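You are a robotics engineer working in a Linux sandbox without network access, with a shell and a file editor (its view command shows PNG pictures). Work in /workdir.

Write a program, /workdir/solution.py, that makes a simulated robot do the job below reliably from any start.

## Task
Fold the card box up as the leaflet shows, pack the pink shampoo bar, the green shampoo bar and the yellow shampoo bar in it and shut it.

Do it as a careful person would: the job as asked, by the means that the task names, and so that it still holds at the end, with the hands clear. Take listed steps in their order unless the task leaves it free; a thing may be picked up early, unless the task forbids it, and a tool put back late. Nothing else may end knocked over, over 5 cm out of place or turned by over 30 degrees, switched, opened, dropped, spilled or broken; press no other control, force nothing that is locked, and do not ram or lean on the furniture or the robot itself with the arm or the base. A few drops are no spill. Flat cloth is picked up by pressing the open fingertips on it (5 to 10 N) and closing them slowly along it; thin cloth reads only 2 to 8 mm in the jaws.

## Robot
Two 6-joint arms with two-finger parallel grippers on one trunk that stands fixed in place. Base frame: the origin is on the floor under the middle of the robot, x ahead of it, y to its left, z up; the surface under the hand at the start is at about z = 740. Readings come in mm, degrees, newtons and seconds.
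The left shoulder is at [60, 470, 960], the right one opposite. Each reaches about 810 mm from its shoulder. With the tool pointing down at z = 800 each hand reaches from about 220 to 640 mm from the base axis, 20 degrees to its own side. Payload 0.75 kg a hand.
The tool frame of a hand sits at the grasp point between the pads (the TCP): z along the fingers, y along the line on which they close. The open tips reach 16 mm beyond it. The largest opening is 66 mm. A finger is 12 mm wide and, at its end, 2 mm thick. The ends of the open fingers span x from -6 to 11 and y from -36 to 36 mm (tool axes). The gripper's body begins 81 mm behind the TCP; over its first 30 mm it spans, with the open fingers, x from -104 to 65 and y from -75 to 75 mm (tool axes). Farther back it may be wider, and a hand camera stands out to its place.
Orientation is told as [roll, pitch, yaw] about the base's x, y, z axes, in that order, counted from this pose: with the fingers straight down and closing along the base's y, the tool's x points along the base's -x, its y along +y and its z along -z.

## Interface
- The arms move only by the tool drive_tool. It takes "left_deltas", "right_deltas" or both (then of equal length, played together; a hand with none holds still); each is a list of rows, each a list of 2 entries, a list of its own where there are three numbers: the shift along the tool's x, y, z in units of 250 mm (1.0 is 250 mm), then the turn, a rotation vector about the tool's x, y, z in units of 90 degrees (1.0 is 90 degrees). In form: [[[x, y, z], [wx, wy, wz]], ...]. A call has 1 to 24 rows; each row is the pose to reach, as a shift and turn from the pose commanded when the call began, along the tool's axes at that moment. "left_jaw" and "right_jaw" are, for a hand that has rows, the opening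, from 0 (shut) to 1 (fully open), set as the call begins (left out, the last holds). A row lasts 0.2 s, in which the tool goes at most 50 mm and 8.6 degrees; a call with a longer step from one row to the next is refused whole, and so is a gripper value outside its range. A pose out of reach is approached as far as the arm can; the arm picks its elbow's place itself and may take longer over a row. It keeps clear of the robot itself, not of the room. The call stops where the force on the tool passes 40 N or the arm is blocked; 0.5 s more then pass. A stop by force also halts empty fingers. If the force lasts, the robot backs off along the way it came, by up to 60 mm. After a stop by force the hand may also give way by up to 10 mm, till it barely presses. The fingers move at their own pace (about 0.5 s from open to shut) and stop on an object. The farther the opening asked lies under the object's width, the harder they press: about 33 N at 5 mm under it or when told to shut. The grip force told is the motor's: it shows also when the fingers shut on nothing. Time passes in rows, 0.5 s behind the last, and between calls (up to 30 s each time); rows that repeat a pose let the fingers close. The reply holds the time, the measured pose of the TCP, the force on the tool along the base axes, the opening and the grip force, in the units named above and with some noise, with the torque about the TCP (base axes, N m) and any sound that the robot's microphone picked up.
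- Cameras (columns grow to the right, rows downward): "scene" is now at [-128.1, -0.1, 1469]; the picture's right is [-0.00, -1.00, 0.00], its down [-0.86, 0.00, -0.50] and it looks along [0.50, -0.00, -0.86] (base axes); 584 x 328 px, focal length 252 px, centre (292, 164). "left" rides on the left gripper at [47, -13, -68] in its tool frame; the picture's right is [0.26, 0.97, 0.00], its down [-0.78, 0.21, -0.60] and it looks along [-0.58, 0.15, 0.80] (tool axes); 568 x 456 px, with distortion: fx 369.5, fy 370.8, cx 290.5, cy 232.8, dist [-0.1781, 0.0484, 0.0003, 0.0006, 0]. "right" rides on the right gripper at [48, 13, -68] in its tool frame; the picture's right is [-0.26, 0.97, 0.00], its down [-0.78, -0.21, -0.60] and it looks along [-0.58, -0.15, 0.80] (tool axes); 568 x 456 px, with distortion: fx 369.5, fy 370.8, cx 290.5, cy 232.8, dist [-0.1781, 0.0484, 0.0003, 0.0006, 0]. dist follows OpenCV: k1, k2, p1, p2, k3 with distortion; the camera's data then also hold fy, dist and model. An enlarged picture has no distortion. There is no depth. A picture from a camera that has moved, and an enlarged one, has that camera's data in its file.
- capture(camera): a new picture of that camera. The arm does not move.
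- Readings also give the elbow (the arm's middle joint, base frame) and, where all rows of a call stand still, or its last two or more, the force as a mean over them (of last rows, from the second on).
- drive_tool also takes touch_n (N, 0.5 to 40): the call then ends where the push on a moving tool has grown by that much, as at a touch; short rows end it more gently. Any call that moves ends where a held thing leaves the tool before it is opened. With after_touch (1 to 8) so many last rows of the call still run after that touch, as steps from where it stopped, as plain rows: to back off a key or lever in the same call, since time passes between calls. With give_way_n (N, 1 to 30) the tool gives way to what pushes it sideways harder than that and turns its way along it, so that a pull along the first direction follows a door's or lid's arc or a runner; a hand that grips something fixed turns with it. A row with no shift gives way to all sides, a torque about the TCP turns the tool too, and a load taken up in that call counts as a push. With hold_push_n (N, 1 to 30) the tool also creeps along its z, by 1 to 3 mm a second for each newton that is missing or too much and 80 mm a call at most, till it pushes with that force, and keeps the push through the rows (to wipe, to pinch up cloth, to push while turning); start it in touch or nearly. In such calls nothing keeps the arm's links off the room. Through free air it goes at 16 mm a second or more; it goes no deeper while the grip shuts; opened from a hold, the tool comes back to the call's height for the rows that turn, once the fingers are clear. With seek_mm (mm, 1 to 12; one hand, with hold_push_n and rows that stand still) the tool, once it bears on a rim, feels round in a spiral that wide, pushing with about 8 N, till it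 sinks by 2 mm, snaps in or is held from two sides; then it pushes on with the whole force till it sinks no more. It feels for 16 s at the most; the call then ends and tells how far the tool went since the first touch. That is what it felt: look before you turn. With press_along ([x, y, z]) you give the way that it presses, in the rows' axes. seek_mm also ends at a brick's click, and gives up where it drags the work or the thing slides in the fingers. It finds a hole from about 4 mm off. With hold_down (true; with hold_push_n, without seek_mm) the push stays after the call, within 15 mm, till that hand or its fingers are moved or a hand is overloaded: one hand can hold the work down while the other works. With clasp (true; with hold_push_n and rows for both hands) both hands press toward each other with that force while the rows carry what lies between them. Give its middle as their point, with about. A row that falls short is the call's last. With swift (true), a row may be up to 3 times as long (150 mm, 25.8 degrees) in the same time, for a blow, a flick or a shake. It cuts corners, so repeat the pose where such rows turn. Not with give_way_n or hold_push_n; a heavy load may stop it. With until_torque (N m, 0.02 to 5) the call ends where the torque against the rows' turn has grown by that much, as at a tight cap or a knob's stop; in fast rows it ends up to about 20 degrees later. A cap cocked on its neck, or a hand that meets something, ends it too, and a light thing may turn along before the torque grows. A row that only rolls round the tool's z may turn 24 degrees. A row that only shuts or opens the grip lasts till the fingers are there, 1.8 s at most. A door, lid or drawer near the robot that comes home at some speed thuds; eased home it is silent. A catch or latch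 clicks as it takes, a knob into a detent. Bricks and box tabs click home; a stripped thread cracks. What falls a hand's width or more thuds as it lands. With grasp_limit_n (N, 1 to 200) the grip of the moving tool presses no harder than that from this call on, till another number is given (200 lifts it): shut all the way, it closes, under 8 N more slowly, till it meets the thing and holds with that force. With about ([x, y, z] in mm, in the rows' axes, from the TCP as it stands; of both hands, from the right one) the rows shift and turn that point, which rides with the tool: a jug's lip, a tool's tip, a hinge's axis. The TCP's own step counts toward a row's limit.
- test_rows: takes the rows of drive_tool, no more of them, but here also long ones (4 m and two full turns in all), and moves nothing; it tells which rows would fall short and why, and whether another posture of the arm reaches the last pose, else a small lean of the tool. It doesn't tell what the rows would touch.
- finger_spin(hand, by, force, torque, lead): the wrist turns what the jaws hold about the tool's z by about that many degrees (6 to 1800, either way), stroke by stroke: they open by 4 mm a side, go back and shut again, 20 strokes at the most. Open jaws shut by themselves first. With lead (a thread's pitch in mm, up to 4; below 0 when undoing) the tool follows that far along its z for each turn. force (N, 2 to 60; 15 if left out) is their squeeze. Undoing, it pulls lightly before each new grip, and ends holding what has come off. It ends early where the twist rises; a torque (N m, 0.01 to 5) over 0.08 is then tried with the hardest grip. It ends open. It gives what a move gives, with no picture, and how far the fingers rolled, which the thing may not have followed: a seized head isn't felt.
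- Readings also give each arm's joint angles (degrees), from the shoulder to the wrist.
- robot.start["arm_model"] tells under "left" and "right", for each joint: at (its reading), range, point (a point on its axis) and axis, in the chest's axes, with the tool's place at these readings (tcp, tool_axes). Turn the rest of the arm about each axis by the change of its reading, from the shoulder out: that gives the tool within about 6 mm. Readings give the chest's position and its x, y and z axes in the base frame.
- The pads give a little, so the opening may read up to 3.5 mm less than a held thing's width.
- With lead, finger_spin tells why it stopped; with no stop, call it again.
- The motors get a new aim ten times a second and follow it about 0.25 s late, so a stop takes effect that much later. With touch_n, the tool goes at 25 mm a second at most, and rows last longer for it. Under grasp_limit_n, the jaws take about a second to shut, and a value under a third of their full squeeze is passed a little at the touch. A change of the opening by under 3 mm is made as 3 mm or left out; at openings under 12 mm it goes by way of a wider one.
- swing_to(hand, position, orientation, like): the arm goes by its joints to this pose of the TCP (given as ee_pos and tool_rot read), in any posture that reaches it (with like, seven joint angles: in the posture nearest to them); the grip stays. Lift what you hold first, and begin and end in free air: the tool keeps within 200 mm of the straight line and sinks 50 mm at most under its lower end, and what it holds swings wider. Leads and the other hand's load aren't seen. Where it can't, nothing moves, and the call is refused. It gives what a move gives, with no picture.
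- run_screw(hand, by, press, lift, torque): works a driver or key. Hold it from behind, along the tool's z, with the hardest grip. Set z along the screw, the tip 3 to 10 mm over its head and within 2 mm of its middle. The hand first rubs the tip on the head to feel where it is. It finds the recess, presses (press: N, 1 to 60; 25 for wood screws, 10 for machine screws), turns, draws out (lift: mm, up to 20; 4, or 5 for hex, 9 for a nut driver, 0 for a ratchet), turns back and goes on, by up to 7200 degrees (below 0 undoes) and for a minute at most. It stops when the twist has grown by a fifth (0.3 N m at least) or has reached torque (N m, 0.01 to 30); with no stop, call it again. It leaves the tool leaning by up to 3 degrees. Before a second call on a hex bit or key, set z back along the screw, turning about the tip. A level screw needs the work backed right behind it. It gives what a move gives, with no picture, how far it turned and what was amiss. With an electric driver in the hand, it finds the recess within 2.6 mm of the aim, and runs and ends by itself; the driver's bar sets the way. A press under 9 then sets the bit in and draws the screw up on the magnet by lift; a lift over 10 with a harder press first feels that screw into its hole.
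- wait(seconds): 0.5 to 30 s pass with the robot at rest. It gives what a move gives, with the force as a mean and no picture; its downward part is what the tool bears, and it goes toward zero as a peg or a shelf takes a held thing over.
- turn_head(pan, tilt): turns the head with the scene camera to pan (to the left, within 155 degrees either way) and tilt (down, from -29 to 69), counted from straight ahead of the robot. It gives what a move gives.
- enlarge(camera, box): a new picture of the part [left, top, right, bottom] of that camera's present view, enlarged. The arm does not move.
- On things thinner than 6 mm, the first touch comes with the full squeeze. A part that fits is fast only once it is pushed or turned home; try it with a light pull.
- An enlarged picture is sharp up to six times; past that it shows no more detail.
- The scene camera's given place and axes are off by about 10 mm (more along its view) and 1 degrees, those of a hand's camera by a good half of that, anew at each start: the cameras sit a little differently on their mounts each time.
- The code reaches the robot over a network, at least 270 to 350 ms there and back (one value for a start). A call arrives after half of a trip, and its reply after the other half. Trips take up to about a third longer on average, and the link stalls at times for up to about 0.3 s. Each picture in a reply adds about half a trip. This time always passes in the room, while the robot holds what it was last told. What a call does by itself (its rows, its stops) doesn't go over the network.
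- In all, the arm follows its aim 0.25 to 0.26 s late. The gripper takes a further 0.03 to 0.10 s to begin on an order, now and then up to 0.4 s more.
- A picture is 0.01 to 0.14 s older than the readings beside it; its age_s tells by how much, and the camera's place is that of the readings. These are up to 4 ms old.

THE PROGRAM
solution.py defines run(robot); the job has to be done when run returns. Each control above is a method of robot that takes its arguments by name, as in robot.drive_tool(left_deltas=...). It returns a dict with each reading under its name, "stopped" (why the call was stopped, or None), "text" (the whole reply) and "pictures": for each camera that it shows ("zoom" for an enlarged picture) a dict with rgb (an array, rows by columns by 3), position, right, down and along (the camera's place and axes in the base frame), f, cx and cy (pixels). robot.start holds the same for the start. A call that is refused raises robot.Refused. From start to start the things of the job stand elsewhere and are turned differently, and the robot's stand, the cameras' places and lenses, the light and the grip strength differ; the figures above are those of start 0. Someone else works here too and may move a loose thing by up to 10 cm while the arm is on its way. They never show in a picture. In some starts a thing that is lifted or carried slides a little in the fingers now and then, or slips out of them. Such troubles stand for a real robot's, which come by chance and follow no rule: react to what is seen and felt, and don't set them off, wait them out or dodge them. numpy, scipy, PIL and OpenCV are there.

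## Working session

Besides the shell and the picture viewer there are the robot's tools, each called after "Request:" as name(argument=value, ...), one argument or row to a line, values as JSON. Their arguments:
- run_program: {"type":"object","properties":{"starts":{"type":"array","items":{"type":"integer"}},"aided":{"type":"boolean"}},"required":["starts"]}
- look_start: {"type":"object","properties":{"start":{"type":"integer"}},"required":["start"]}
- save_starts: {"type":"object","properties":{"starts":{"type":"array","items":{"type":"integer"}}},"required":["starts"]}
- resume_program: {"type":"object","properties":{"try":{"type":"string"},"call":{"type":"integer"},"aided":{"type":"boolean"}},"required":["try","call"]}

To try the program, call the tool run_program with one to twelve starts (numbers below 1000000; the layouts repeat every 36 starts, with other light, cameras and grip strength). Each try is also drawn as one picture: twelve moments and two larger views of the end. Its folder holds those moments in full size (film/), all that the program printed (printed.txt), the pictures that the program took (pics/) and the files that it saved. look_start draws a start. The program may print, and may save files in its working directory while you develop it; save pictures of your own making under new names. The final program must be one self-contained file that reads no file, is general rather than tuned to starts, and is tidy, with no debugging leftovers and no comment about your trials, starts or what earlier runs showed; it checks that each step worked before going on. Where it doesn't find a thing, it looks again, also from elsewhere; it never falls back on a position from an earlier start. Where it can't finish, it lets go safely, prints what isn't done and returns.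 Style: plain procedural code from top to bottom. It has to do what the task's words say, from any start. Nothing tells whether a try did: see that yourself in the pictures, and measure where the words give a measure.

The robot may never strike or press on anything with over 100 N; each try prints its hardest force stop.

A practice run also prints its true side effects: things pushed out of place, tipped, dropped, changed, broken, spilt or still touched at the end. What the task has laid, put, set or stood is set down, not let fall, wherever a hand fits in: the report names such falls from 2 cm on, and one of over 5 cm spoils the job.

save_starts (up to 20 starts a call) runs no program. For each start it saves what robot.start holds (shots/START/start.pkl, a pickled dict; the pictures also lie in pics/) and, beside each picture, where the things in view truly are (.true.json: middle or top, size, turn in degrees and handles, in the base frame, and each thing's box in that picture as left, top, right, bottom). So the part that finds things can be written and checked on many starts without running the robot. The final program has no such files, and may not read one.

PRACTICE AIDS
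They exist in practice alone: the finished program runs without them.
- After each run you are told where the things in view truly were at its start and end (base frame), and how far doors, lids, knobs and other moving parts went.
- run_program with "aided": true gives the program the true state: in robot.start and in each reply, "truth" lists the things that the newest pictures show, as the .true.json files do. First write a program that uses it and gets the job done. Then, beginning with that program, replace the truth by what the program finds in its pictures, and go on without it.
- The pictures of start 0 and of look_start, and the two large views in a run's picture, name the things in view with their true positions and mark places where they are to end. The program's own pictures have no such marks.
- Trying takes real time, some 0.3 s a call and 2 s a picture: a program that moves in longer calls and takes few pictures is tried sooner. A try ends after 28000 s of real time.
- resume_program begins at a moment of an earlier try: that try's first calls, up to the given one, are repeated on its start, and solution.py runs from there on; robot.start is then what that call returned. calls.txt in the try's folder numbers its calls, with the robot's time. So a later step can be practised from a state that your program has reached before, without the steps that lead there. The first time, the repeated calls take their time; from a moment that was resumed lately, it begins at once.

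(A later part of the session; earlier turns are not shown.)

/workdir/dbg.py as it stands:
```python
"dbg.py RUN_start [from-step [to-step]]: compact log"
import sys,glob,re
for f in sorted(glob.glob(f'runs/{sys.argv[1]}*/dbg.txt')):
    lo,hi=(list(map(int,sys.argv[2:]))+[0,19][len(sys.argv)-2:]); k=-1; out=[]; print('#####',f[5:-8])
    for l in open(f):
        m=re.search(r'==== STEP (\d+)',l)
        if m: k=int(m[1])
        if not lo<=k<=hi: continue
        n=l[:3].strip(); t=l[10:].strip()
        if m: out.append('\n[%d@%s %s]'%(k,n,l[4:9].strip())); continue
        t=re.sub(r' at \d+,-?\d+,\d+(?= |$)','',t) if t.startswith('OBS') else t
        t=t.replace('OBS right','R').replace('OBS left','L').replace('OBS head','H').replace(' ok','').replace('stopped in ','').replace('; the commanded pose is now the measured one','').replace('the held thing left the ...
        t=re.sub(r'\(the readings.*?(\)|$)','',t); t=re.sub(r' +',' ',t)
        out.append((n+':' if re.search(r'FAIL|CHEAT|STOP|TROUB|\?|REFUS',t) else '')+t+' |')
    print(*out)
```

```bash
cd /workdir; cat src/4_fold.py src/7_run.py
```

```text
# ---------------------------------------------------------------- working at a crease

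def crease_at(hand, u, v, outward, facing=None):
    """A hand's way of working at a crease.  Its fingers close across the crease; the outer one is on
    the side of the panel that folds.  facing, if given, is the way that the tool's x should point."""
    crease = SimpleNamespace(hand=hand, origin=on_box(u, v, 0), out=along_box(*outward), side=1)
    x = tilted(crease, 0)[:, 0]
    wanted = along_box(*facing) if facing else SHOULDER[hand] - crease.origin
    if x @ wanted < 0:
        crease.side = -1
    return crease


def tilted(crease, tilt):
    """The tool's axes, tilted so that the fingers point outward."""
    return axes(crease.out * sin(tilt) - UP * cos(tilt), crease.side * crease.out)


def inner_tip(crease, x, z, tilt, opening):
    """The pose with the inner fingertip at x outward from the crease and z over the table."""
    return tips_at(crease.origin + crease.out * x + UP * z, tilted(crease, tilt), -crease.side, opening)


def outer_tip(crease, x, z, tilt, opening):
    return tips_at(crease.origin + crease.out * x + UP * z, tilted(crease, tilt), crease.side, opening)


def tip_place(crease, which):
    """Where the inner (-1) or outer (1) fingertip is: outward from the crease, and over the table."""
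    d = fingertip(crease.hand, which * crease.side) - crease.origin
    return vec(d @ crease.out, d[2])


def force(crease, outward, up):
    return crease.out * outward + UP * up


def turned(angle, x, z=0):
    """A point (x outward, z up) of a panel after the panel has turned about its crease."""
    return vec(x * cos(angle) - z * sin(angle), x * sin(angle) + z * cos(angle))


HINGE = vec(0, CARD / 2)


# ---------------------------------------------------------------- moving the box over the table

job = SimpleNamespace(near=0., far=0., obstacles=np.zeros((0, 3)), first_side=0, slots={})
WHOLE, BUILT = (-145, 145, -172, 290, 0), (-104, 104, -80, 290, 0)


def intrusion(p, yaw, room):
    """How deep the board, the bars or the far end of the free table reach into the room that a step
    needs: rectangles (u, u, v, v, height under which things do no harm)."""
    depth = max(0, corners(p, yaw)[:, 0].max() - job.far)
    u, v, z = ((job.obstacles - p) @ rot(UP * yaw)).T
    for u0, u1, v0, v1, height in room:
        depth += np.min([u - u0, u1 - u, v - v0, v1 - v], axis=0)[z > height].max(initial=0)
    return depth


def carried(goal, p, yaw):
    """A pose at the box, were the box moved to another place."""
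    R = rot(UP * (yaw - box.yaw))
    return p + R @ (goal[0] - box.p), R @ goal[1]


def choose_place(wish, poses, room, yaws):
    """The place nearest to a wish where the hands reach these poses and there is room, and its cost."""
    def cost(place):
        p, yaw = place
        stays = 25 * (p is box.p)
        return np.linalg.norm(p[:2] - wish) + 3 * abs(wrap(yaw - 180)) + 20 * intrusion(p, yaw, room) - stays

    def works(place):
        moved = [(hand, *carried(goal, *place)) for hand, goal in poses]
        tips = [p + R @ (0, side * OPEN / 2, TIP) for _, p, R in moved for side in (1, -1)]
        return (all(tip[0] > job.near or tip[2] > TABLE + 15 for tip in tips)
                and all(comfortable(*goal) for goal in moved))

    nearest = max(290, 10 * int(job.near / 10) + 50)
    places = [(vec(x, y, TABLE), yaw) for x in range(nearest, 490, 10) for y in range(-330, 0, 10) for yaw in yaws]
    costs = sorted((cost(place), k) for k, place in enumerate(places + [(box.p, box.yaw)]))
    for value, k in costs:
        place = places[k] if k < len(places) else (box.p, box.yaw)
        if works(place):
            return value, place
    return np.inf, None


def lean_on(hand, point, toward, lean, push, facing=None):
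    """Hold the card down with the shut fingers, which point down and along the box direction toward."""
    crease = crease_at(hand, *point, toward, facing)
    travel(hand, inner_tip(crease, 0, 75, lean, 0), jaw=0, grasp_limit_n=200)
    go(hand, inner_tip(crease, 0, 11, lean, 0))
    press(hand, inner_tip(crease, 0, CARD, lean, 0), push)


def drag(hand, start, by):
    """Slide a thing over the table under a light press at a point of its top."""
    def tip(at):
        outward = (at - SHOULDER[hand]) * (1, 1, 0)
        lean = np.clip(np.linalg.norm(outward) / 6 - 75, 0, 26 if hand == 'right' else 42)
        return tips_at(at, axes(unit(outward) * sin(lean) - UP * cos(lean), np.cross(UP, outward)))

    travel(hand, tip(start + 72 * UP), jaw=0, grasp_limit_n=200)
    go(hand, tip(start + 8 * UP))
    press(hand, tip(start), 7)
    drive(hand, [tip(at) for at in np.linspace(start, start + 1.05 * by, 6)[1:]], push=5 * unit(by) - 7 * UP,
          step=15, hold=1)
    rise(hand, 90)


def side_pinch(s, v, facing, radius=24):
    angle = box.angle['side', s]
    return inner_tip(crease_at('right', 96.5 * s, v, (s, 0), (0, facing)), *HINGE + turned(angle, radius), angle - 90, 0)


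def carry(p, yaw):
    """Take a raised side by its faces and slide the box to a place.  A half turn goes in two parts,
    with the lid passing on the robot's side."""
    turn = wrap(yaw - box.yaw - 80) + 80
    if turn > 110:
        carry((box.p + p) / 2, box.yaw + turn / 2)
        look()
        return carry(p, yaw)
    ways = []
    for swerve, s, facing, v in itertools.product((0, 25), (1, -1), (1, -1), (30, -20)):
        hold, places = side_pinch(s, v, facing), []
        for share in np.linspace(0, 1, 11)[1:]:
            at, toward = box.p + (p - box.p) * share, box.yaw + turn * share
            over = max(0, corners(at, toward)[:, 0].max() - job.far - 10)
            places.append((at + vec(swerve * sin(180 * share) - over * (share < 1), 0, 0), toward))
        path = [carried((hold[0] + 2 * UP, hold[1]), *place) for place in places]
        if box.angle['side', s] > 60 and all(comfortable('right', *goal) for goal in [hold] + path):
            rolls = [inverse('right', *goal)[5] for goal in [hold] + path]
            if np.abs(rolls).max() < 170 and np.abs(np.diff(rolls)).max() < 90:
                ways.append((np.abs(rolls).mean() - v + 10 * swerve, side_pinch(s, v, facing, 85), hold, path))
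    if not ways:
        raise Trouble('there is no way to move the box')
    _, hover, hold, path = min(ways, key=lambda way: way[0])
    travel('right', hover, jaw=36, grasp_limit_n=200)
    go('right', hold)
    grip('right', 0, 4)
    if not 1 < width('right') < 6:
        raise Trouble('the side was missed')
    drive('right', path + [carried(hold, p, yaw)], step=20, turn=5, hold=1)
    box.p, box.yaw = p, yaw
    grip('right', 30, 2)
    rise('right', 70)


def bring(wish, poses, room):
    """Put the box where the next step can be done, unless it is there already."""
    look()
    handle = max((-1, 1), key=lambda s: box.angle['side', s] > 60)
    _, place = choose_place(wish, poses + [('right', side_pinch(handle, 30, 1))], room, range(160, 211, 10))
    if not place:
        raise Trouble('there is no place for the next step')
    if place[0] is not box.p:
        carry(*place)
        look()


# ---------------------------------------------------------------- folding a panel up with one hand
#
# The inner fingertip holds the card down beside the crease.  The outer pad is shut against the
# panel's edge, and the hand tilts about the inner tip, which lifts the edge by friction.  The card
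# springs part of the way back, so it takes a few strokes; the last one shuts the fingers on the
# upright panel and bends it far enough over to stay square.

def depth_on_pad(length, inset, angle, tilt):
    return length * sin(angle - tilt) - inset * sin(tilt) - CARD / 2 * cos(tilt)


def span(length, inset, angle, tilt):
    """The opening between an inner tip inset from the crease and the edge of a panel at this angle."""
    return (turned(angle - tilt, length, -CARD / 2)[0] + inset * cos(tilt) - CARD / 2 * sin(tilt)
            - .105 * max(0, depth_on_pad(length, inset, angle, tilt)))


def feel_level(crease, inset):
    """Stand the inner tip on the card and the outer one on the table.  Returns height and tilt."""
    hand, push = crease.hand, force(crease, 0, -19)
    go(hand, inner_tip(crease, -inset, 9, 2, OPEN))
    press(hand, inner_tip(crease, -inset, CARD, 2, OPEN), 19)
    card = tip_place(crease, -1)[1]
    go(hand, outer_tip(crease, OPEN - inset, card - 2.5, -4.5, OPEN), push=push, hold=1, turn=2.5)
    table = tip_place(crease, 1)[1]
    tilt = level = np.degrees((table - card) / OPEN) + .35
    for _ in range(3):
        go(hand, inner_tip(crease, -inset, card, tilt, OPEN), push=push, hold=1, turn=1.5)
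        inner, outer = tip_place(crease, -1)[1], tip_place(crease, 1)[1]
        if -.1 < outer - table < .9 and inner - card < .3:
            break
        tilt += level - np.degrees((outer - inner) / OPEN)
    return card, tilt


def stroke(crease, length, angle, top, curl):
    """One stroke on a panel that stands at this angle."""
    hand = crease.hand
    if angle < 6:
        inset = 56 - length
        travel(hand, inner_tip(crease, -inset, 70, 2, OPEN), jaw=OPEN, grasp_limit_n=200)
        z, level = feel_level(crease, inset)
        angle, top = 0, min(top, 29)
    else:
        inset, level = min(31, 62 - turned(angle, length, -CARD / 2)[0]), 1
        opening = min(OPEN, span(length, inset, angle, level) + 8)
        travel(hand, inner_tip(crease, -inset, 70, level, OPEN), jaw=OPEN, grasp_limit_n=200)
        go(hand, inner_tip(crease, -inset, 9, level, OPEN))
        if opening < OPEN:
            go(hand, inner_tip(crease, -inset, 9, level, opening), jaw=opening, hold=1)
        press(hand, inner_tip(crease, -inset, CARD, level, opening), 19)
        z = tip_place(crease, -1)[1]
    go(hand, inner_tip(crease, -inset, z, level, span(length, inset, angle, level)), jaw=0, grasp_limit_n=9,
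       push=force(crease, -1.5, -19), hold=6, still=True)
    inset = width(hand) - span(length, 0, angle, level)
    crease.origin = crease.origin + crease.out * (tip_place(crease, -1)[0] + inset)
    depth = max(1, depth_on_pad(length, inset, angle, level))

    def lifted(tilt):
        return np.degrees(np.arcsin(min(1, (depth + inset * sin(tilt) + CARD / 2 * cos(tilt)) / length)))

    def opening_at(tilt):
        return span(length, inset, tilt + min(62, lifted(tilt)), tilt) - tilt / 20

    drive(hand, [inner_tip(crease, -inset, z, tilt, opening_at(tilt)) for tilt in np.linspace(level, top, 15)[1:]],
          jaw=opening_at(top) - 7, push=force(crease, -3, -19), hold=1)
    opening = width(hand)
    if curl and angle > 35 and (lifted(top) > 55 or opening < opening_at(top) - 6):
        while opening > curl + 1 and width(hand) < opening + 4:
            opening = max(curl, opening - 6)
            go(hand, inner_tip(crease, -inset, z, top, opening + 1), jaw=opening - 2, grasp_limit_n=22,
               push=force(crease, -5, -17), hold=1, still=True)
    call('wait', seconds=3)
    first = min(OPEN, width(hand) + 4)
    for opening in np.linspace(first, OPEN, int((OPEN - first + 11.5) / 12) + 1):
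        go(hand, inner_tip(crease, -inset, z, top, opening), jaw=opening, push=force(crease, 0, -9), still=True)
    drive(hand, [inner_tip(crease, -inset, 30, top, OPEN), inner_tip(crease, 8 - inset, 70, 0, OPEN)])


def stroke_poses(u, v, outward, length, top):
    """The poses of a stroke that ask most of the right arm."""
    crease = crease_at('right', u, v, outward)
    return ([('right', inner_tip(crease, length - 54, CARD, -5, OPEN))]
            + [('right', inner_tip(crease, -31, CARD, top - less, 30)) for less in (0, 8, 16)])


def look_at_crease(u, v, outward):
    R = tilted(crease_at('right', u, v, outward), 0)
    look(*[((u + outward[0] * x, v + outward[1] * x, 15), rot(UP * turn) @ R) for x, turn in ((10, 0), (30, 20))])


def fold_up(name, u, v, outward, length, target, top, curl):
    """Stroke a panel until it stands at the target angle, or nearly so after several full strokes."""
    full = 0
    for _ in range(10):
        angle = box.angle[name]
        if angle >= target - 1.5 * full:
            return
        full += angle > target - 10
        expect(sweep(name, max(-2, angle - 16), min(108, angle + 70)))
        for ear in hanging_on([name]) - {name}:
            if angle > 30:
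                expect(sweep(ear, -14, 0))
        stroke(crease_at('right', u, v, outward), length, angle, top, curl)
        look_at_crease(u, v, outward)
    raise Trouble(f'the panel stays at {box.angle[name]:.0f} degrees')


def side_poses(s):
    return stroke_poses(96.5 * s, 0, (s, 0), 45, 42)


def raise_side(s):
    fold_up(('side', s), 96.5 * s, 0, (s, 0), 45, 86.5, 42, 5)


def raise_first_side():
    """Slide the blank to where one of its sides can be raised, and raise that."""
    look()
    plans = []
    for s in (1, -1):
        cost, place = choose_place((340, -200), side_poses(s), [WHOLE], [box.yaw])
        plans.append((cost + 50 * (along_box(s, 0)[0] < 0) - 3 * box.angle['side', s], s, place))
    _, job.first_side, place = min(plans, key=lambda plan: plan[0])
    if not place:
        raise Trouble('there is no place to begin')
    if place[0] is not box.p:
        drag('right', on_box(0, 20, CARD), place[0] - box.p)
        box.p = place[0]
        look()
    raise_side(job.first_side)


def raise_other_side():
    """With the first side as a handle, turn the blank square for the other."""
    bring((375, -215), side_poses(-job.first_side), [WHOLE])
    raise_side(-job.first_side)


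# ---------------------------------------------------------------- the four ears

EARS = [('back ear', -1), ('front ear', -1), ('back ear', 1), ('front ear', 1)]
EAR_GOAL = {'back ear': 90, 'front ear': 88.5}


def ear_pose(ear, angle, height, flip):
    """The pose that pinches an ear by its faces, from above, when it stands at this angle."""
    s, end = ear[1], 1 if ear[0] == 'back ear' else -1
    up = along_box(s * cos(89), 0, sin(89))
    out = along_box(0, end) * cos(angle) + along_box(-s * sin(89), 0, cos(89)) * sin(angle)
    return tips_at(on_box(96.5 * s, 68.2 * end, CARD / 2) + up * height + out * 38, axes(-up, np.cross(-up, flip * out)))


def turn_ear(ear, farthest):
    """Pinch an ear, turn it well past square, and let it go where it is to stand."""
    def room(flip):
        poses = [ear_pose(ear, angle, 37, flip) for angle in np.linspace(-10, 168, 16)]
        least = min(leeway('right', *goal) for goal in poses)
        smooth = least > 0 and np.abs(np.diff([inverse('right', *goal) for goal in poses], axis=0)).max() < 40
        return min(12, least) + flip / 10 if smooth else -99

    flip, start, goal = max((1, -1), key=room), box.angle[ear], EAR_GOAL[ear[0]]
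    expect(sweep(ear, start - 16, 104))
    travel('right', ear_pose(ear, start, 78, flip), jaw=30, grasp_limit_n=200)
    go('right', ear_pose(ear, start, 37, flip))
    grip('right', 0, 4)
    if width('right') > 1:
        for a, b, rest in ((start, farthest, 15), (farthest, goal, 0)):
            arc = np.linspace(a, b, int(abs(b - a) / 7) + 2)[1:]
            drive('right', [ear_pose(ear, angle, 37, flip) for angle in arc], turn=8, hold=rest)
        box.angle[ear] = goal
        expect(sweep(ear, 56, 104))
    grip('right', 20, 2)
    rise('right', 50)


def fold_ears():
    """The left hand holds the blank down while the right one turns the ears in."""
    holder = inner_tip(crease_at('left', -10, -155, (0, 1)), 0, CARD, 32, 0)
    poses = [('right', ear_pose(ear, angle, 37, 1)) for ear in EARS for angle in (0, 80, 160)]
    bring((372, -215), poses + [('left', holder)], [WHOLE, (-45, 25, -205, -150, 12)])
    lean_on('left', (-10, -155), (0, 1), 32, 14, (1, 0))
    farthest = {ear: 161 if ear[0] == 'back ear' else 156 for ear in EARS}
    for _ in range(4):
        amiss = [ear for ear in EARS if abs(box.angle[ear] - EAR_GOAL[ear[0]]) > 3.5]
        if not amiss:
            rise('left', 80)
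            park('left')
            return
        for ear in amiss:
            short = EAR_GOAL[ear[0]] - box.angle[ear]
            if 0 < short < 20:
                farthest[ear] = min(170, farthest[ear] + 1.7 * short)
            turn_ear(ear, farthest[ear] if short > 0 else 70 + 2 * short)
        look()
    raise Trouble('the ears do not stand square')


# ---------------------------------------------------------------- shutting the lid

def lid_angle(crease):
    """The lid's angle, from the place of the fingertip that bears on it."""
    return heading(tip_place(crease, 1) - (0, 46.6)) % 360 - 90


def is_shut():
    look()
    return box.angle['back'] > 82 and box.angle['back'] + box.angle['lid'] > 175


def shut_lid():
    """The right hand brings the lid over.  The left one holds the front wall and, with its upper
    finger, turns the flap in behind it."""
    if is_shut():
        return
    pin, crease, back = pin_front(), lid_crease(), box.angle['back']
    expect([dict(back=back, lid=lid, flap=60) for back in range(30, 90, 6) for lid in range(0, 85, 6)]
           + [dict(back=88, lid=lid, flap=85) for lid in range(86, 100, 2)])
    travel('right', outer_tip(crease, 230, 190, -20, OPEN), jaw=OPEN, grasp_limit_n=200)
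    drive('right', [outer_tip(crease, 200, 90, -42, OPEN), behind_lid(crease, back - 10, 0, 0)])
    drive('right', [behind_lid(crease, a, 10) for a in np.linspace(back - 5, 90, 6)]
          + [behind_lid(crease, 90, lid, 2, radius) for lid, radius in ((20, 102), (30, 94), (40, 86))], hold=1)
    drive('right', [behind_lid(crease, 90, 40, 2, 84, opening, -46) for opening in (44, 22, 0)], jaw=0, hold=1)
    drive('right', [behind_lid(crease, 90, lid, 2, 80, 0, -46) for lid in (50, 57, 63)], hold=1)
    holding = force(pin, -5, -12)
    drive('left', [outer_tip(pin, 0, 48, -tilt, 9) for tilt in (40, 34, 29)], push=holding)
    for lid, push in ((68, 3), (74, 4), (78, 5)):
        go('right', behind_lid(crease, 90, lid, push, 80, 0, -46))
    stalled = lid_angle(crease)
    for opening, tilt in ((13, 34), (17, 38), (22, 41)):
        go('left', outer_tip(pin, 0, 48, -tilt, opening), jaw=opening, push=holding, hold=1)
        if lid_angle(crease) > max(78, stalled + 3):
            break
    go('left', outer_tip(pin, 0, 48, -40, 0), jaw=0, push=-8 * UP)
    unpin_front(pin)
    park('left')
    drive('right', [behind_lid(crease, 90, 84, 5, 80, 0, -46), behind_lid(crease, 90, 90, 6, 80, 0, -46)], hold=15)
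    for by in (10, 30, 80):
        rise('right', by)
    park('right')
    call('wait', seconds=5)
    if not is_shut():
        raise Trouble('the lid does not stay shut')


# ---------------------------------------------------------------- the job

def get_ready():
    for hand in HANDS:
        settle(hand)
        park(hand)
    calibrate()
    x = corners(box.p, box.yaw)[:, 0]
    job.near, job.far = x.min(), max(512, x.max() + 12)
    survey()


def let_go():
    """Open both hands and draw them back."""
    for hand in HANDS:
        for _ in range(3):
            try:
                p, R = pose(hand)
                if p[2] < TABLE + 220:
                    go(hand, (p, R), jaw=min(OPEN, width(hand) + 14), hold=2)
                    drive(hand, [(p - 35 * R[:, 2], R), (p - 35 * R[:, 2] + 50 * UP, R)])
                settle(hand)
                park(hand)
                break
            except Trouble:
                restart(hand, read_pose(hand))


STEPS = [('find the box and the bars', get_ready),
         ('raise one side', raise_first_side),
         ('raise the other side', raise_other_side),
         ('fold the ears in', fold_ears),
         ('bend the inner wall', bend_hook),
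         ('roll the front wall over', roll_front),
         ('fold the far wing', lambda: fold_wing(-1)),
         ('fold the near wing', lambda: fold_wing(1)),
         ('lift the flap', lift_flap),
         ('raise the back wall', raise_back_wall),
         ('pack the bars', pack_bars),
         ('shut the lid', shut_lid)]


def run(robot):
    warnings.filterwarnings('ignore', 'Gimbal lock')
    rig.robot, rig.reading = robot, dict(robot.start)
    for k, (what, step) in enumerate(STEPS):
        for _ in range(4):
            try:
                step()
                break
            except Trouble as trouble:
                print(f'Trying to {what}: {trouble}.')
                let_go()
        else:
            print('Not done: ' + ', '.join(what for what, _ in STEPS[k:]) + '.')
            return
    print('The box is folded, packed and shut.')
```

```bash
cd /workdir; cat src/5_front.py src/dev.py build.py
```

```text
# ---------------------------------------------------------------- the front wall and its roll-over

ROLLED = dict(front=89, top=82, inner=97)


def hook_angle():
    return box.angle['top'] + box.angle['inner']


def scoop(crease, angle, radius, tilt, opening, push):
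    """The outer fingertip under a panel at this angle, pushing it on."""
    return (*outer_tip(crease, *HINGE + turned(angle, radius, -CARD / 2), tilt, opening),
            force(crease, *turned(angle, 0, push)))


def bend_hook():
    """Bend the inner wall up against the front wall, so that it will fold inward later."""
    def left_crease():
        return crease_at('left', 25, -118, (0, -1), (1, 0))

    poses = [('left', outer_tip(left_crease(), x, z, -42, 26)) for x, z in ((60, 4), (-10, 45))]
    bring((372, -215), stroke_poses(0, -120, (0, -1), 45, 30) + poses, [WHOLE, (-30, 70, -190, -150, 0),
                                                                   (-50, 100, -240, -150, 12)])
    for _ in range(7):
        if hook_angle() > 8.5:
            break
        expect(sweep('top', -2, 50))
        stroke(crease_at('right', 0, -120, (0, -1)), 45, hook_angle(), 30, 0)
        look_at_crease(0, -120, (0, -1))
    else:
        raise Trouble('the inner wall does not lift')
    if hook_angle() < 55:
        lean_on('right', (-15, -94), (0, -1), 38, 15)
        seen_from_hand('left', (25, -120, 10), tilted(left_crease(), -42))
        crease = left_crease()
        expect(sweep('top', 0, 96))
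        travel('left', outer_tip(crease, 60, 70, -42, 26), jaw=26, grasp_limit_n=200)
        drive('left', [outer_tip(crease, x, 4, -42, 26) for x in (60, 36)])
        drive('left', [scoop(crease, angle, 36, -42, 26, 6) for angle in np.linspace(12, 128, 13)], hold=16)
        drive('left', [outer_tip(crease, x, z, -42, 26) for x, z in ((-10, 45), (20, 55), (60, 70))])
        park('left')
        rise('right', 70)
        look_at_crease(0, -120, (0, -1))
    if hook_angle() < 55:
        raise Trouble('the inner wall does not stay bent')


def hook_pinch(crease, wall, hook, radius=24):
    """The pose that pinches the bent inner wall, which points this way, with the front wall at an angle."""
    return inner_tip(crease, *HINGE + turned(wall, 45.1) + turned(hook, radius), hook - 90, 0)


def stand_front_wall(crease):
    """Get a fingertip under the front wall and push it upright.  Returns the push that this takes."""
    wall, hook = box.angle['front'], hook_angle()
    if wall < 11:
        travel('left', hook_pinch(crease, wall, wall + hook, 85), jaw=34, grasp_limit_n=200)
        go('left', hook_pinch(crease, wall, wall + hook))
        grip('left', 0, 4)
        drive('left', [hook_pinch(crease, a, hook + 30 * a / 45) for a in np.linspace(0, 45, 8)[1:]],
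              push=4 * UP, hold=15)
        go('left', hook_pinch(crease, 20, hook + 15))
        grip('left', OPEN)
        wall = 13
    else:
        travel('left', outer_tip(crease, 62, 90, -20, OPEN), jaw=OPEN, grasp_limit_n=200)
    x, z = np.maximum(HINGE + turned(wall - 12, 36), 5)
    drive('left', [outer_tip(crease, 62, z + 20, -20, OPEN), outer_tip(crease, 54, z, -38, OPEN),
                   outer_tip(crease, x, z, -38, OPEN)])
    drive('left', [scoop(crease, a, 33, -38, OPEN, 6) for a in np.linspace(wall + 5, 90, 10)], hold=1)
    push = 6
    for _ in range(3):
        short = tip_place(crease, 1)[0] - CARD / 2
        if short < 1:
            break
        push = min(14, push + max(1.5, .8 * short))
        go('left', outer_tip(crease, 1.5, 34.5, -38, OPEN), push=force(crease, -push, 0), still=True, hold=1)
    return push


def roll_over(crease, push):
    """With the outer tip against the upright wall, fold the inner wall down with the inner tip and
    squeeze the two together, rocking the hand until the tabs are in their slots."""
    go('left', outer_tip(crease, 1.5, 34, -50, OPEN), push=force(crease, -push, 0))
    go('left', outer_tip(crease, 1.5, 34, -50, 48), push=force(crease, -push, 0), jaw=48, hold=1)
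    for bend, z, inward, down in ((80, 32, .8 * push, 2), (95, 31, .6 * push, 4), (110, 29, 3, 7)):
        flat = 6.8 * (bend > 90)
        gap = vec(1.5, z) - (-flat, 46.6) - turned(90 + bend, 37 - flat, -CARD / 2)
        opening = np.hypot(*gap)
        go('left', outer_tip(crease, 1.5, z, heading(gap), opening), push=force(crease, -inward, -down),
           jaw=opening, hold=1, turn=4)
    go('left', outer_tip(crease, 1.5, 26, -2, opening), push=force(crease, -2, -12), hold=1, turn=4)
    closing = ((24, 0, 35), (21, 2, 31), (18, 3, 27), (16, 4, 23), (14, 5, 20))
    drive('left', [outer_tip(crease, 1.5, *step) for step in closing], jaw=0, grasp_limit_n=7, push=-12 * UP, hold=4)
    z = tip_place(crease, 1)[1]
    go('left', outer_tip(crease, 1.5, z, 5, 18), jaw=0, grasp_limit_n=200, push=-6 * UP, hold=3)
    for _ in range(4):
        opening = max(10, width('left') - 5)
        go('left', outer_tip(crease, 1.5, z, -9, opening), turn=3, hold=1)
        go('left', outer_tip(crease, 1.5, z, 6, opening), turn=3, hold=1, push=-4 * UP)
        if width('left') < 11:
            break
    for x, opening in ((6, 22), (15, 50)):
        go('left', outer_tip(crease, x, 18, 6, opening), jaw=opening, hold=1)
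    go('left', outer_tip(crease, 15, 80, -10, 50))


def front_is_rolled():
    if rig.clicks >= 2:
        expect([ROLLED])
    look()
    return box.angle['front'] > 83 and hook_angle() > 165


def roll_front():
    """The right hand holds the base while the left one stands the front wall up and rolls it over."""
    def left_crease():
        return crease_at('left', 15, -71.5, (0, -1), (1, 0))

    if box.unsure and front_is_rolled():
        return
    poses = [('left', outer_tip(left_crease(), *step)) for step in ((1.5, 14, 6, 12), (54, 5, -38, OPEN))]
    poses.append(('right', inner_tip(crease_at('right', -15, 40, (0, -1)), 0, CARD, 30, 0)))
    bring((350, -95), poses, [(-102, 102, -128, 290, 0), (-102, 102, -140, 0, 12), (-15, 45, -138, 0, 0),
                              (-20, 50, -182, 0, 12)])
    lean_on('right', (-15, 40), (0, -1), 30, 16)
    seen_from_hand('left', (15, -100, 20), tilted(left_crease(), -20))
    crease = left_crease()
    expect([dict(front=wall, top=top, inner=inner) for wall in range(0, 85, 4)
            for top, inner in ((65, 3), (80, 10), (85, 35), (85, 65))] + [ROLLED])
    roll_over(crease, stand_front_wall(crease))
    park('left')
    rise('right', 90)
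    if not front_is_rolled():
        raise Trouble('the tabs are not in their slots')


# ---------------------------------------------------------------- wings, flap and back wall

def fold_wing(s):
    """With the lid still flat on the table, fold one of its wings square."""
    bring((390 + 20 * s, -115 + 25 * s), stroke_poses(92.3 * s, 196, (s, 0), 35.7, 36), [BUILT])
    fold_up(('wing', s), 92.3 * s, 196, (s, 0), 35.7, 87, 36, 4)


def lift_flap():
    """Lift the flap just enough to take it by its faces; it has to keep its spring."""
    bring((385, -110), stroke_poses(0, 249.6, (0, 1), 36.7, 30), [BUILT])
    fold_up('flap', 0, 249.6, (0, 1), 36.7, 37, 30, 0)


def front_crease():
    return crease_at('left', 0, -68, (0, -1), (1, 0))


def lid_crease():
    return crease_at('right', 0, 71.5, (0, 1))


def pin_front():
    """Hold the box down by the top of its front wall, with the left hand leaning out of the lid's way."""
    seen_from_hand('left', (0, -40, 30), tilted(front_crease(), -40))
    crease = front_crease()
    travel('left', outer_tip(crease, 0, 110, -46, 9), jaw=9, grasp_limit_n=200)
    go('left', outer_tip(crease, 0, 55, -46, 9), step=15)
    press('left', outer_tip(crease, 0, 48, -46, 9), 12)
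    if tip_place(crease, 1)[1] < 44:
        raise Trouble('the top of the front wall was missed')
    return crease


def unpin_front(crease):
    drive('left', [outer_tip(crease, 8, 56, -40, 0), outer_tip(crease, 80, 95, -40, 0)])


def flap_pinch(crease, back, flap, radius=22):
    """The pose that pinches the flap, which points this way, with back wall and lid raised together."""
    return inner_tip(crease, *HINGE + turned(back, 178) + turned(flap, radius), flap - 90, 0)


def behind_lid(crease, back, lid, push=2, radius=108, opening=OPEN, tilt=-42):
    """The outer fingertip on the outside of the lid, pushing it shut."""
    at = HINGE + turned(back, 45.1) + turned(back + lid, radius, -CARD / 2)
    return (*outer_tip(crease, *at, tilt, opening), force(crease, *turned(back + lid, 0, push)))


def raise_back_wall():
    """Bend the flap, lift the lid by it and push the back wall upright.  It springs half way back,
    which leaves the box open for packing."""
    poses = [('right', flap_pinch(lid_crease(), 0, 40)), ('right', behind_lid(lid_crease(), 90, 80, 0, 80, 0, -46)[:2]),
             ('right', flap_pinch(lid_crease(), 70, 130)), ('left', outer_tip(front_crease(), 0, 48, -29, 9))]
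    poses += [('left', bar_pose(u, lean)) for u, lean in zip(SLOTS, (14, 26, 32))]
    bring((max(330, job.near + 70), -60), poses, [BUILT, (-40, 40, -100, 0, 12)])
    back, flap = box.angle['back'], box.angle['back'] + box.angle['flap']
    if back > 28:
        return
    pin, crease = pin_front(), lid_crease()
    expect([dict(back=angle, lid=lid) for angle in range(0, 60, 3) for lid in (0, 6)])
    expect(sweep('flap', 30, 80))
    travel('right', flap_pinch(crease, back, flap, 80), jaw=34, grasp_limit_n=200)
    go('right', flap_pinch(crease, back, flap))
    grip('right', 0, 4)
    if width('right') < 1:
        raise Trouble('the flap was missed')
    drive('right', [flap_pinch(crease, back, a) for a in np.linspace(flap, back + 104, 8)[1:]], hold=8)
    go('right', flap_pinch(crease, back, back + 80))
    drive('right', [flap_pinch(crease, a, 60 + a) for a in np.linspace(back, 70, 9)], hold=10)
    drive('right', [flap_pinch(crease, 55, 112), flap_pinch(crease, 36, 93)])
    grip('right', OPEN)
    drive('right', [outer_tip(crease, *step, OPEN) for step in ((205, 150, -10), (195, 90, -42), (165, 60, -42))]
          + [behind_lid(crease, 28, 0, 0)])
    drive('right', [behind_lid(crease, a, 10) for a in range(30, 91, 10)] + [behind_lid(crease, 90, 15)], hold=10)
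    drive('right', [behind_lid(crease, a, 5) for a in range(80, 29, -10)] + [outer_tip(crease, 200, 90, -42, OPEN)])
    go('right', outer_tip(crease, 230, 190, -20, OPEN))
    unpin_front(pin)
    park('left')
    look()
    if box.angle['back'] + box.angle['lid'] < 28:
        raise Trouble('the back wall did not rise')


# ================= development only
import pickle, copy, base64, zlib, traceback
np.set_printoptions(precision=1,suppress=True,linewidth=200)
D=SimpleNamespace(n=0,log=[],T={},fresh={},bars=[],out=[],cheat=False,resume=None,last=99,tries=3)
TN={'front':'front wall','top':'wall top','inner':'inner wall','back':'back wall','lid':'lid','flap':'lid flap'}
SN={'front':'F','top':'T','inner':'I','back':'B','lid':'L','flap':'P'}
for _s,_n in ((1,'right'),(-1,'left')):
    TN.update({('side',_s):_n+' side',('wing',_s):_n+' lid wing',('front ear',_s):_n+' front ear',('back ear',_s):_n+' back ear'})
    SN.update({(k,_s):v+'+-'[_s<0] for k,v in (('side','s'),('wing','w'),('front ear','f'),('back ear','b'))})
def dp(*a): D.out.append('%3d %4.0fs '%(D.n,rig.reading.get('t',0))+' '.join(('%.1f'%x if isinstance(x,float) else str(x)) for x in a))
def _truth(r):
    if r.get('truth'):
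        D.fresh={t['name'].replace('card box ',''):t for t in r['truth']}; D.T.update(D.fresh)
        D.bars=[t for t in r['truth'] if t['name']=='shampoo bar']
def _state(): return copy.deepcopy(dict(box=vars(box),arms={h:vars(a) for h,a in arms.items()},scene_pose=rig.scene_pose,job=vars(job),rig={k:v for k,v in vars(rig).items() if k not in('robot','reading','scene')},
    scene=rig.scene and {k:(v.shape if k=='rgb' else v) for k,v in rig.scene.items()}))
def _reading(): return {k:v for k,v in rig.reading.items() if k not in('pictures','text','truth','arm_model')}
_call=call
def call(control,**a):
    D.n+=1
    try: r=_call(control,**a)
    except Trouble as e:
        D.n-=1; dp('REFUSED',str(e)[:150]); raise
    _truth(r)
    if r.get('stopped'): dp('   STOP',r['stopped'][:110])
    for l in r['text'].splitlines():
        if 'heard' in l: dp('   SOUND',l[:80])
    if control in('capture','enlarge'):
        D.log.append(dict(kind='pic',n=D.n,cam=a['camera'] if control=='capture' else 'zoom',state=_state(),T=copy.deepcopy(D.T),fresh=list(D.fresh),bars=D.bars,reading=_reading()))
    return r
_drive=drive
def drive(hand,path,**k):
    _drive(hand,path,**k); a=arms[hand]
    fr=traceback.extract_stack(limit=6)[:-1]; who=next((f'{f.name}:{f.lineno}' for f in fr[::-1] if f.name not in('go','drive','grip','rise','press','travel','park')),'')
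    D.log.append(dict(kind='move',n=D.n,who=who,hand=hand,sent=a.sent,aim=a.aim,q=a.q,way=a.way,read=read_joints(hand),offset=a.offset,push=path[-1][2] if len(path[-1])>2 else k.get('push',NO_PUSH),w=width(hand),f=rig.reading[hand+'_finger_force'],F=rig.reading[hand+'_contact_force'],t=rig.reading['t'],now={n:t.get('now') for n,t in D.fresh.items() if 'now' in t},box=D.T.get('card box'),bars=D.bars,est=(box.p,box.yaw),jaw=k.get('jaw')))
def tnow(n): return D.fresh.get(TN[n],{}).get('now',np.nan)
_observe=observe
def observe(picture,*a):
    D.log[-1]['observe']=copy.deepcopy(a); doubted=[n for o in box.unsure for n in o]
    ok=_observe(picture,*a); b=D.T.get('card box'); left=[n for o in box.unsure for n in o]
    s='OBS %s %s'%(picture.get('hand','head'),'ok' if ok else 'FAIL')
    if b:
        e=(box.p-b['centre'])@rot(UP*box.yaw); s+=' %.0f %.0f %.1f at %d,%d,%d'%(e[0],e[1],wrap(box.yaw-b['yaw']),*b['centre'][:2],b['yaw']%360)
        for n in NAMES[1:]:
            t=tnow(n)
            if n in doubted or abs(t-box.angle[n])>4: s+=' %s %.0f/%.0f'%(SN[n],box.angle[n],t)+'?'*(n in left)
        if D.cheat:
            for n in NAMES[1:]:
                if abs(tnow(n)-box.angle[n])>6 and n not in left: box.angle[n]=tnow(n); s+=' CHEAT'+SN[n]
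            if ok and np.hypot(*e[:2])>12: box.p,box.yaw=vec(*b['centre'][:2],TABLE),b['yaw']; ok=True; s+=' CHEAT'
    else: s+=' at %d,%d,%d'%(*box.p[:2],box.yaw%360)+''.join(' %s %.0f'%(SN[n],box.angle[n])+'?'*(n in left) for n in doubted)
    dp(s); return ok
_find_bar=find_bar
def find_bar(picture,camera,colour,foot=None):
    D.log[-1].setdefault('find',[]).append((camera,colour,foot)); b=_find_bar(picture,camera,colour,foot)
    s='BAR %s %s'%(picture.get('hand','head'),colour)
    if b:
        s+=' at %d,%d,%d e%.1f'%(*b.p,b.error)
        if D.bars: t=min(D.bars,key=lambda t:np.linalg.norm(b.p-t['centre'])); s+=' off %s %.0f tilt %s'%((b.p+11*UP-t['centre']).round(),(b.yaw-t['yaw']+45)%90-45,t.get('tilt'))
    dp(s); return b
def _mark(name):
    f=globals()[name]
    def g(*a,**k):
        dp('>',name,*[x for x in a if isinstance(x,(int,float,str,tuple))]+[x for x in a if isinstance(x,np.ndarray) and x.shape==(3,)]); return f(*a,**k)
    globals()[name]=g
for _n in 'drag carry turn_ear stand_front_wall roll_over pin_front take_bar place_bar let_go'.split(): _mark(_n)
def _wrap(k,what,step):
    def g():
        D.log.append(dict(kind='step',k=k,n=D.n,state=_state(),reading=_reading(),T=copy.deepcopy(D.T))); dp('==== STEP',k,what)
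        try: step()
        except Trouble as e:
            dp('TROUBLE',e,[f'{f.name}:{f.lineno}' for f in traceback.extract_tb(e.__traceback__)[1:]]); D.tries-=1
            if D.tries<=0: raise SystemExit
            raise
    return what,g
_run=run; _S=list(STEPS)
def run(robot):
    _truth(robot.start); first=0
    if D.resume:
        e=pickle.loads(zlib.decompress(base64.b64decode(D.resume))); st=e['state']; first,D.n=e['k'],e['n']
        vars(box).update(st['box']); vars(job).update(st['job']); vars(rig).update(st['rig'])
        rig.scene={k:(np.zeros(v,np.uint8) if k=='rgb' else v) for k,v in st['scene'].items()}
        for h in HANDS: vars(arms[h]).update(st['arms'][h])
        robot.start.update({k:v for k,v in e['reading'].items() if k not in robot.start}); D.T={**e['T'],**D.T}
    STEPS[:]=[_wrap(k,*s) for k,s in enumerate(STEPS)][first:D.last+1]
    try: _run(robot)
    except SystemExit: print('gave up (dev)')
    except Exception: dp(traceback.format_exc()[-900:]); print('EXCEPTION',traceback.format_exc()[-300:])
    finally:
        D.log.append(dict(kind='step',k=min(D.last,len(_S)-1)+1,n=D.n,state=_state(),reading=_reading(),T=copy.deepcopy(D.T)))
        dp('END',' '.join('%s %.0f'%(SN[n],D.T.get(TN[n],{}).get('now',np.nan)) for n in NAMES[1:]))
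        pickle.dump(D.log,open('log.pkl','wb')); open('dbg.txt','w').write('\n'.join(D.out)+'\n')
import sys,glob,pickle,zlib,base64
# build.py -> final program;  build.py [xN] dev [cheat] [last=K] [tries=N] [from=RUN:K] -> with dev hooks
s=''.join(open(f).read() for f in sorted(glob.glob('src/[0-9]_*.py')))
for f in sys.argv[1:]:
    if f=='cheat': s+='D.cheat=True\n'
    elif f.startswith('from='):
        r,k=f[5:].split(':'); r=glob.glob(f'runs/{r}*')[0]
        e=[e for e in pickle.load(open(r+'/log.pkl','rb')) if e['kind']=='step' and e['k']==int(k)][0]
        s+='D.resume=%r\n'%base64.b64encode(zlib.compress(pickle.dumps(e))); print('resume',r[5:],'call',e['n'])
    elif '=' in f: s+='D.'+f+'\n'
    else: s+=open('src/%s.py'%f).read()
open('solution.py','w').write(s); compile(s,'solution.py','exec'); print(s.count('\n'),'lines')
```

```bash
cd /workdir; export OMP_NUM_THREADS=1 OPENBLAS_NUM_THREADS=1
for s in 8 7 33 1 15; do echo "--- $s"; python3 dbg.py 084_start$s 11 11 | cut -c1-220 | head -40; done; cat mv.py; ls runs | tail -12
```

```text
--- 8
##### 084_start8

[11@681 1521s] H -4 -3 -0.5 | > pin_front | L -4 1 -0.1 | 691:STOP row 4 (right hand): force at 42 N  | 691:TROUBLE the right hand was stopped: row 4 (right hand): force at 42 N ['shut_lid:1716', 'drive:1830', 'drive:267
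[11@699 1562s] H -4 -2 -0.2 B 78/42 L 82/26 P 65/-27 | > pin_front | L -5 -2 0.0 T 82/87 I 97/92 B 78/42 L 82/26 | 728:H FAIL -3 56 0.0 B 78/nan? L 82/52? P 65/-67? | 729:H -5 -3 0.1 B 61/nan? L 22/52? P 60/-67? | 731:R 
[11@736 1645s] 737:H FAIL 30 2 -8.9 L 22/53 P 60/-63 | H -5 0 -0.6 L 22/53 P 60/-63 | > pin_front | L -6 0 -0.8 T 82/87 I 97/92 B 61/49 L 22/53 P 60/-63 | 748:STOP row 3 (right hand): force at 45 N  | 748:TROUBLE the rig
[11@757 1686s] 758:H FAIL 10 128 -2.8 T 82/72 I 97/107 B 61/nan? L 22/nan? P 60/nan? | 759:H -6 2 -0.9 T 82/72 I 97/107 B 30/nan? L 61/nan? P 62/nan? | 762:R FAIL -13 2 5.1 T 82/72 I 97/107 B 30/30? L 61/71? P 62/-102? |
--- 7
##### 084_start7

[11@776 1726s] H -1 -0 0.6 | > pin_front | L -2 2 0.7 | H -1 10 0.1 B 46/87 L 75/nan P 60/nan | 805:TROUBLE the lid does not stay shut ['shut_lid:1736'] | > let_go | 
[11@807 1791s] H -1 11 0.2 B 46/87 | > pin_front | 810:L FAIL -1 11 0.2 B 46/87 L 75/94 P 60/86 | 836:H -1 11 0.4 B 48/87? L 77/nan? P 60/nan? | 838:R FAIL -1 11 0.4 T 82/93 I 97/86 B 48/87? L 77/95? P 60/84? | 840:R -2 
--- 33
##### 084_start33

[11@854 1886s] H -2 -1 -0.5 | > pin_front | L -3 2 -0.3 I 97/93 | H -2 2 -0.8 B 88/87 L 91/nan P 83/nan | END F 89 T 95 I 84 B 87 L 95 P 85 s+ 90 w+ 94 f+ 90 b+ 89 s- 90 w- 92 f- 90 b- 89 |
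--- 1
##### 084_start1

[11@755 1701s] H 1 1 0.1 | > pin_front | L 3 5 0.0 | H 1 1 0.1 B 86/87 L 92/nan P 85/nan | END F 89 T 89 I 90 B 87 L 95 P 85 s+ 90 w+ 95 f+ 90 b+ 89 s- 90 w- 93 f- 90 b- 90 |
##### 084_start15

[11@104 2205] H -0 -4 0.8 B 31/36 L 4/-1 | > pin_front | L 1 -2 0.6 B 31/36 | H 0 -2 0.5 B 89/87 L 89/nan P 83/nan | END F 89 T 89 I 90 B 87 L 94 P 85 s+ 89 w+ 97 f+ 90 b+ 90 s- 90 w- 93 f- 90 b- 90 |
##### 084_start17

--- 15
##### 084_start15

[11@104 2205] H -0 -4 0.8 B 31/36 L 4/-1 | > pin_front | L 1 -2 0.6 B 31/36 | H 0 -2 0.5 B 89/87 L 89/nan P 83/nan | END F 89 T 89 I 90 B 87 L 94 P 85 s+ 89 w+ 97 f+ 90 b+ 90 s- 90 w- 93 f- 90 b- 90 |
"mv.py RUN n0 n1 [names]: moves with tip place in the true box frame"
from vt import *
SN={'front':'F','top':'T','inner':'I','back':'B','lid':'L','flap':'P'}
for s in (1,-1): SN.update({(k,s):v+'+-'[s<0] for k,v in (('side','s'),('wing','w'),('front ear','f'),('back ear','b'))})
L=pickle.load(open(glob.glob(f'runs/{sys.argv[1]}*')[0]+'/log.pkl','rb')); a,b=map(int,sys.argv[2:4]); want=sys.argv[4:]
for e in L:
    if e['kind']=='move' and a<=e['n']<=b:
        p,R=forward(e['hand'],e['read']+e['offset'])[:2]; B=rot(UP*e['est'][1]); tip=(p+TIP*R[:,2]-e['est'][0])@B; err=(p-e['aim'][0])@B
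        s='%d %s %-16s tip %4.0f %4.0f %5.1f err %3.0f %3.0f %4.1f w %4.1f f %2.0f'%(e['n'],e['hand'][0],e['who'].split(':')[0][:11]+':'+e['who'].split(':')[-1],*tip,*err,e['w'],e['f'])
        for n in NAMES[1:]:
            if SN[n] in want: s+=' %s %.0f'%(SN[n],e['now'].get(TN[n],np.nan))
        if 'box' in want and e['box']: s+=' box %.0f %.0f %.0f'%(*((vec(*e['box']['centre'])-e['est'][0])@B)[:2],wrap(e['box']['yaw']-e['est'][1]))+' t%d'%e['box']['tilt']
        if 'bar' in want and e['bars']:
            t=min(e['bars'],key=lambda t:np.linalg.norm(t['centre']-p)); s+=' bar-tip %s tilt %s'%((((t['centre']-p-TIP*R[:,2])@B).round()),t.get('tilt'))
        print(s)
083_start0
083_start12
083_start15
083_start22
084_start1
084_start15
084_start17
084_start28
084_start31
084_start33
084_start7
084_start8
```

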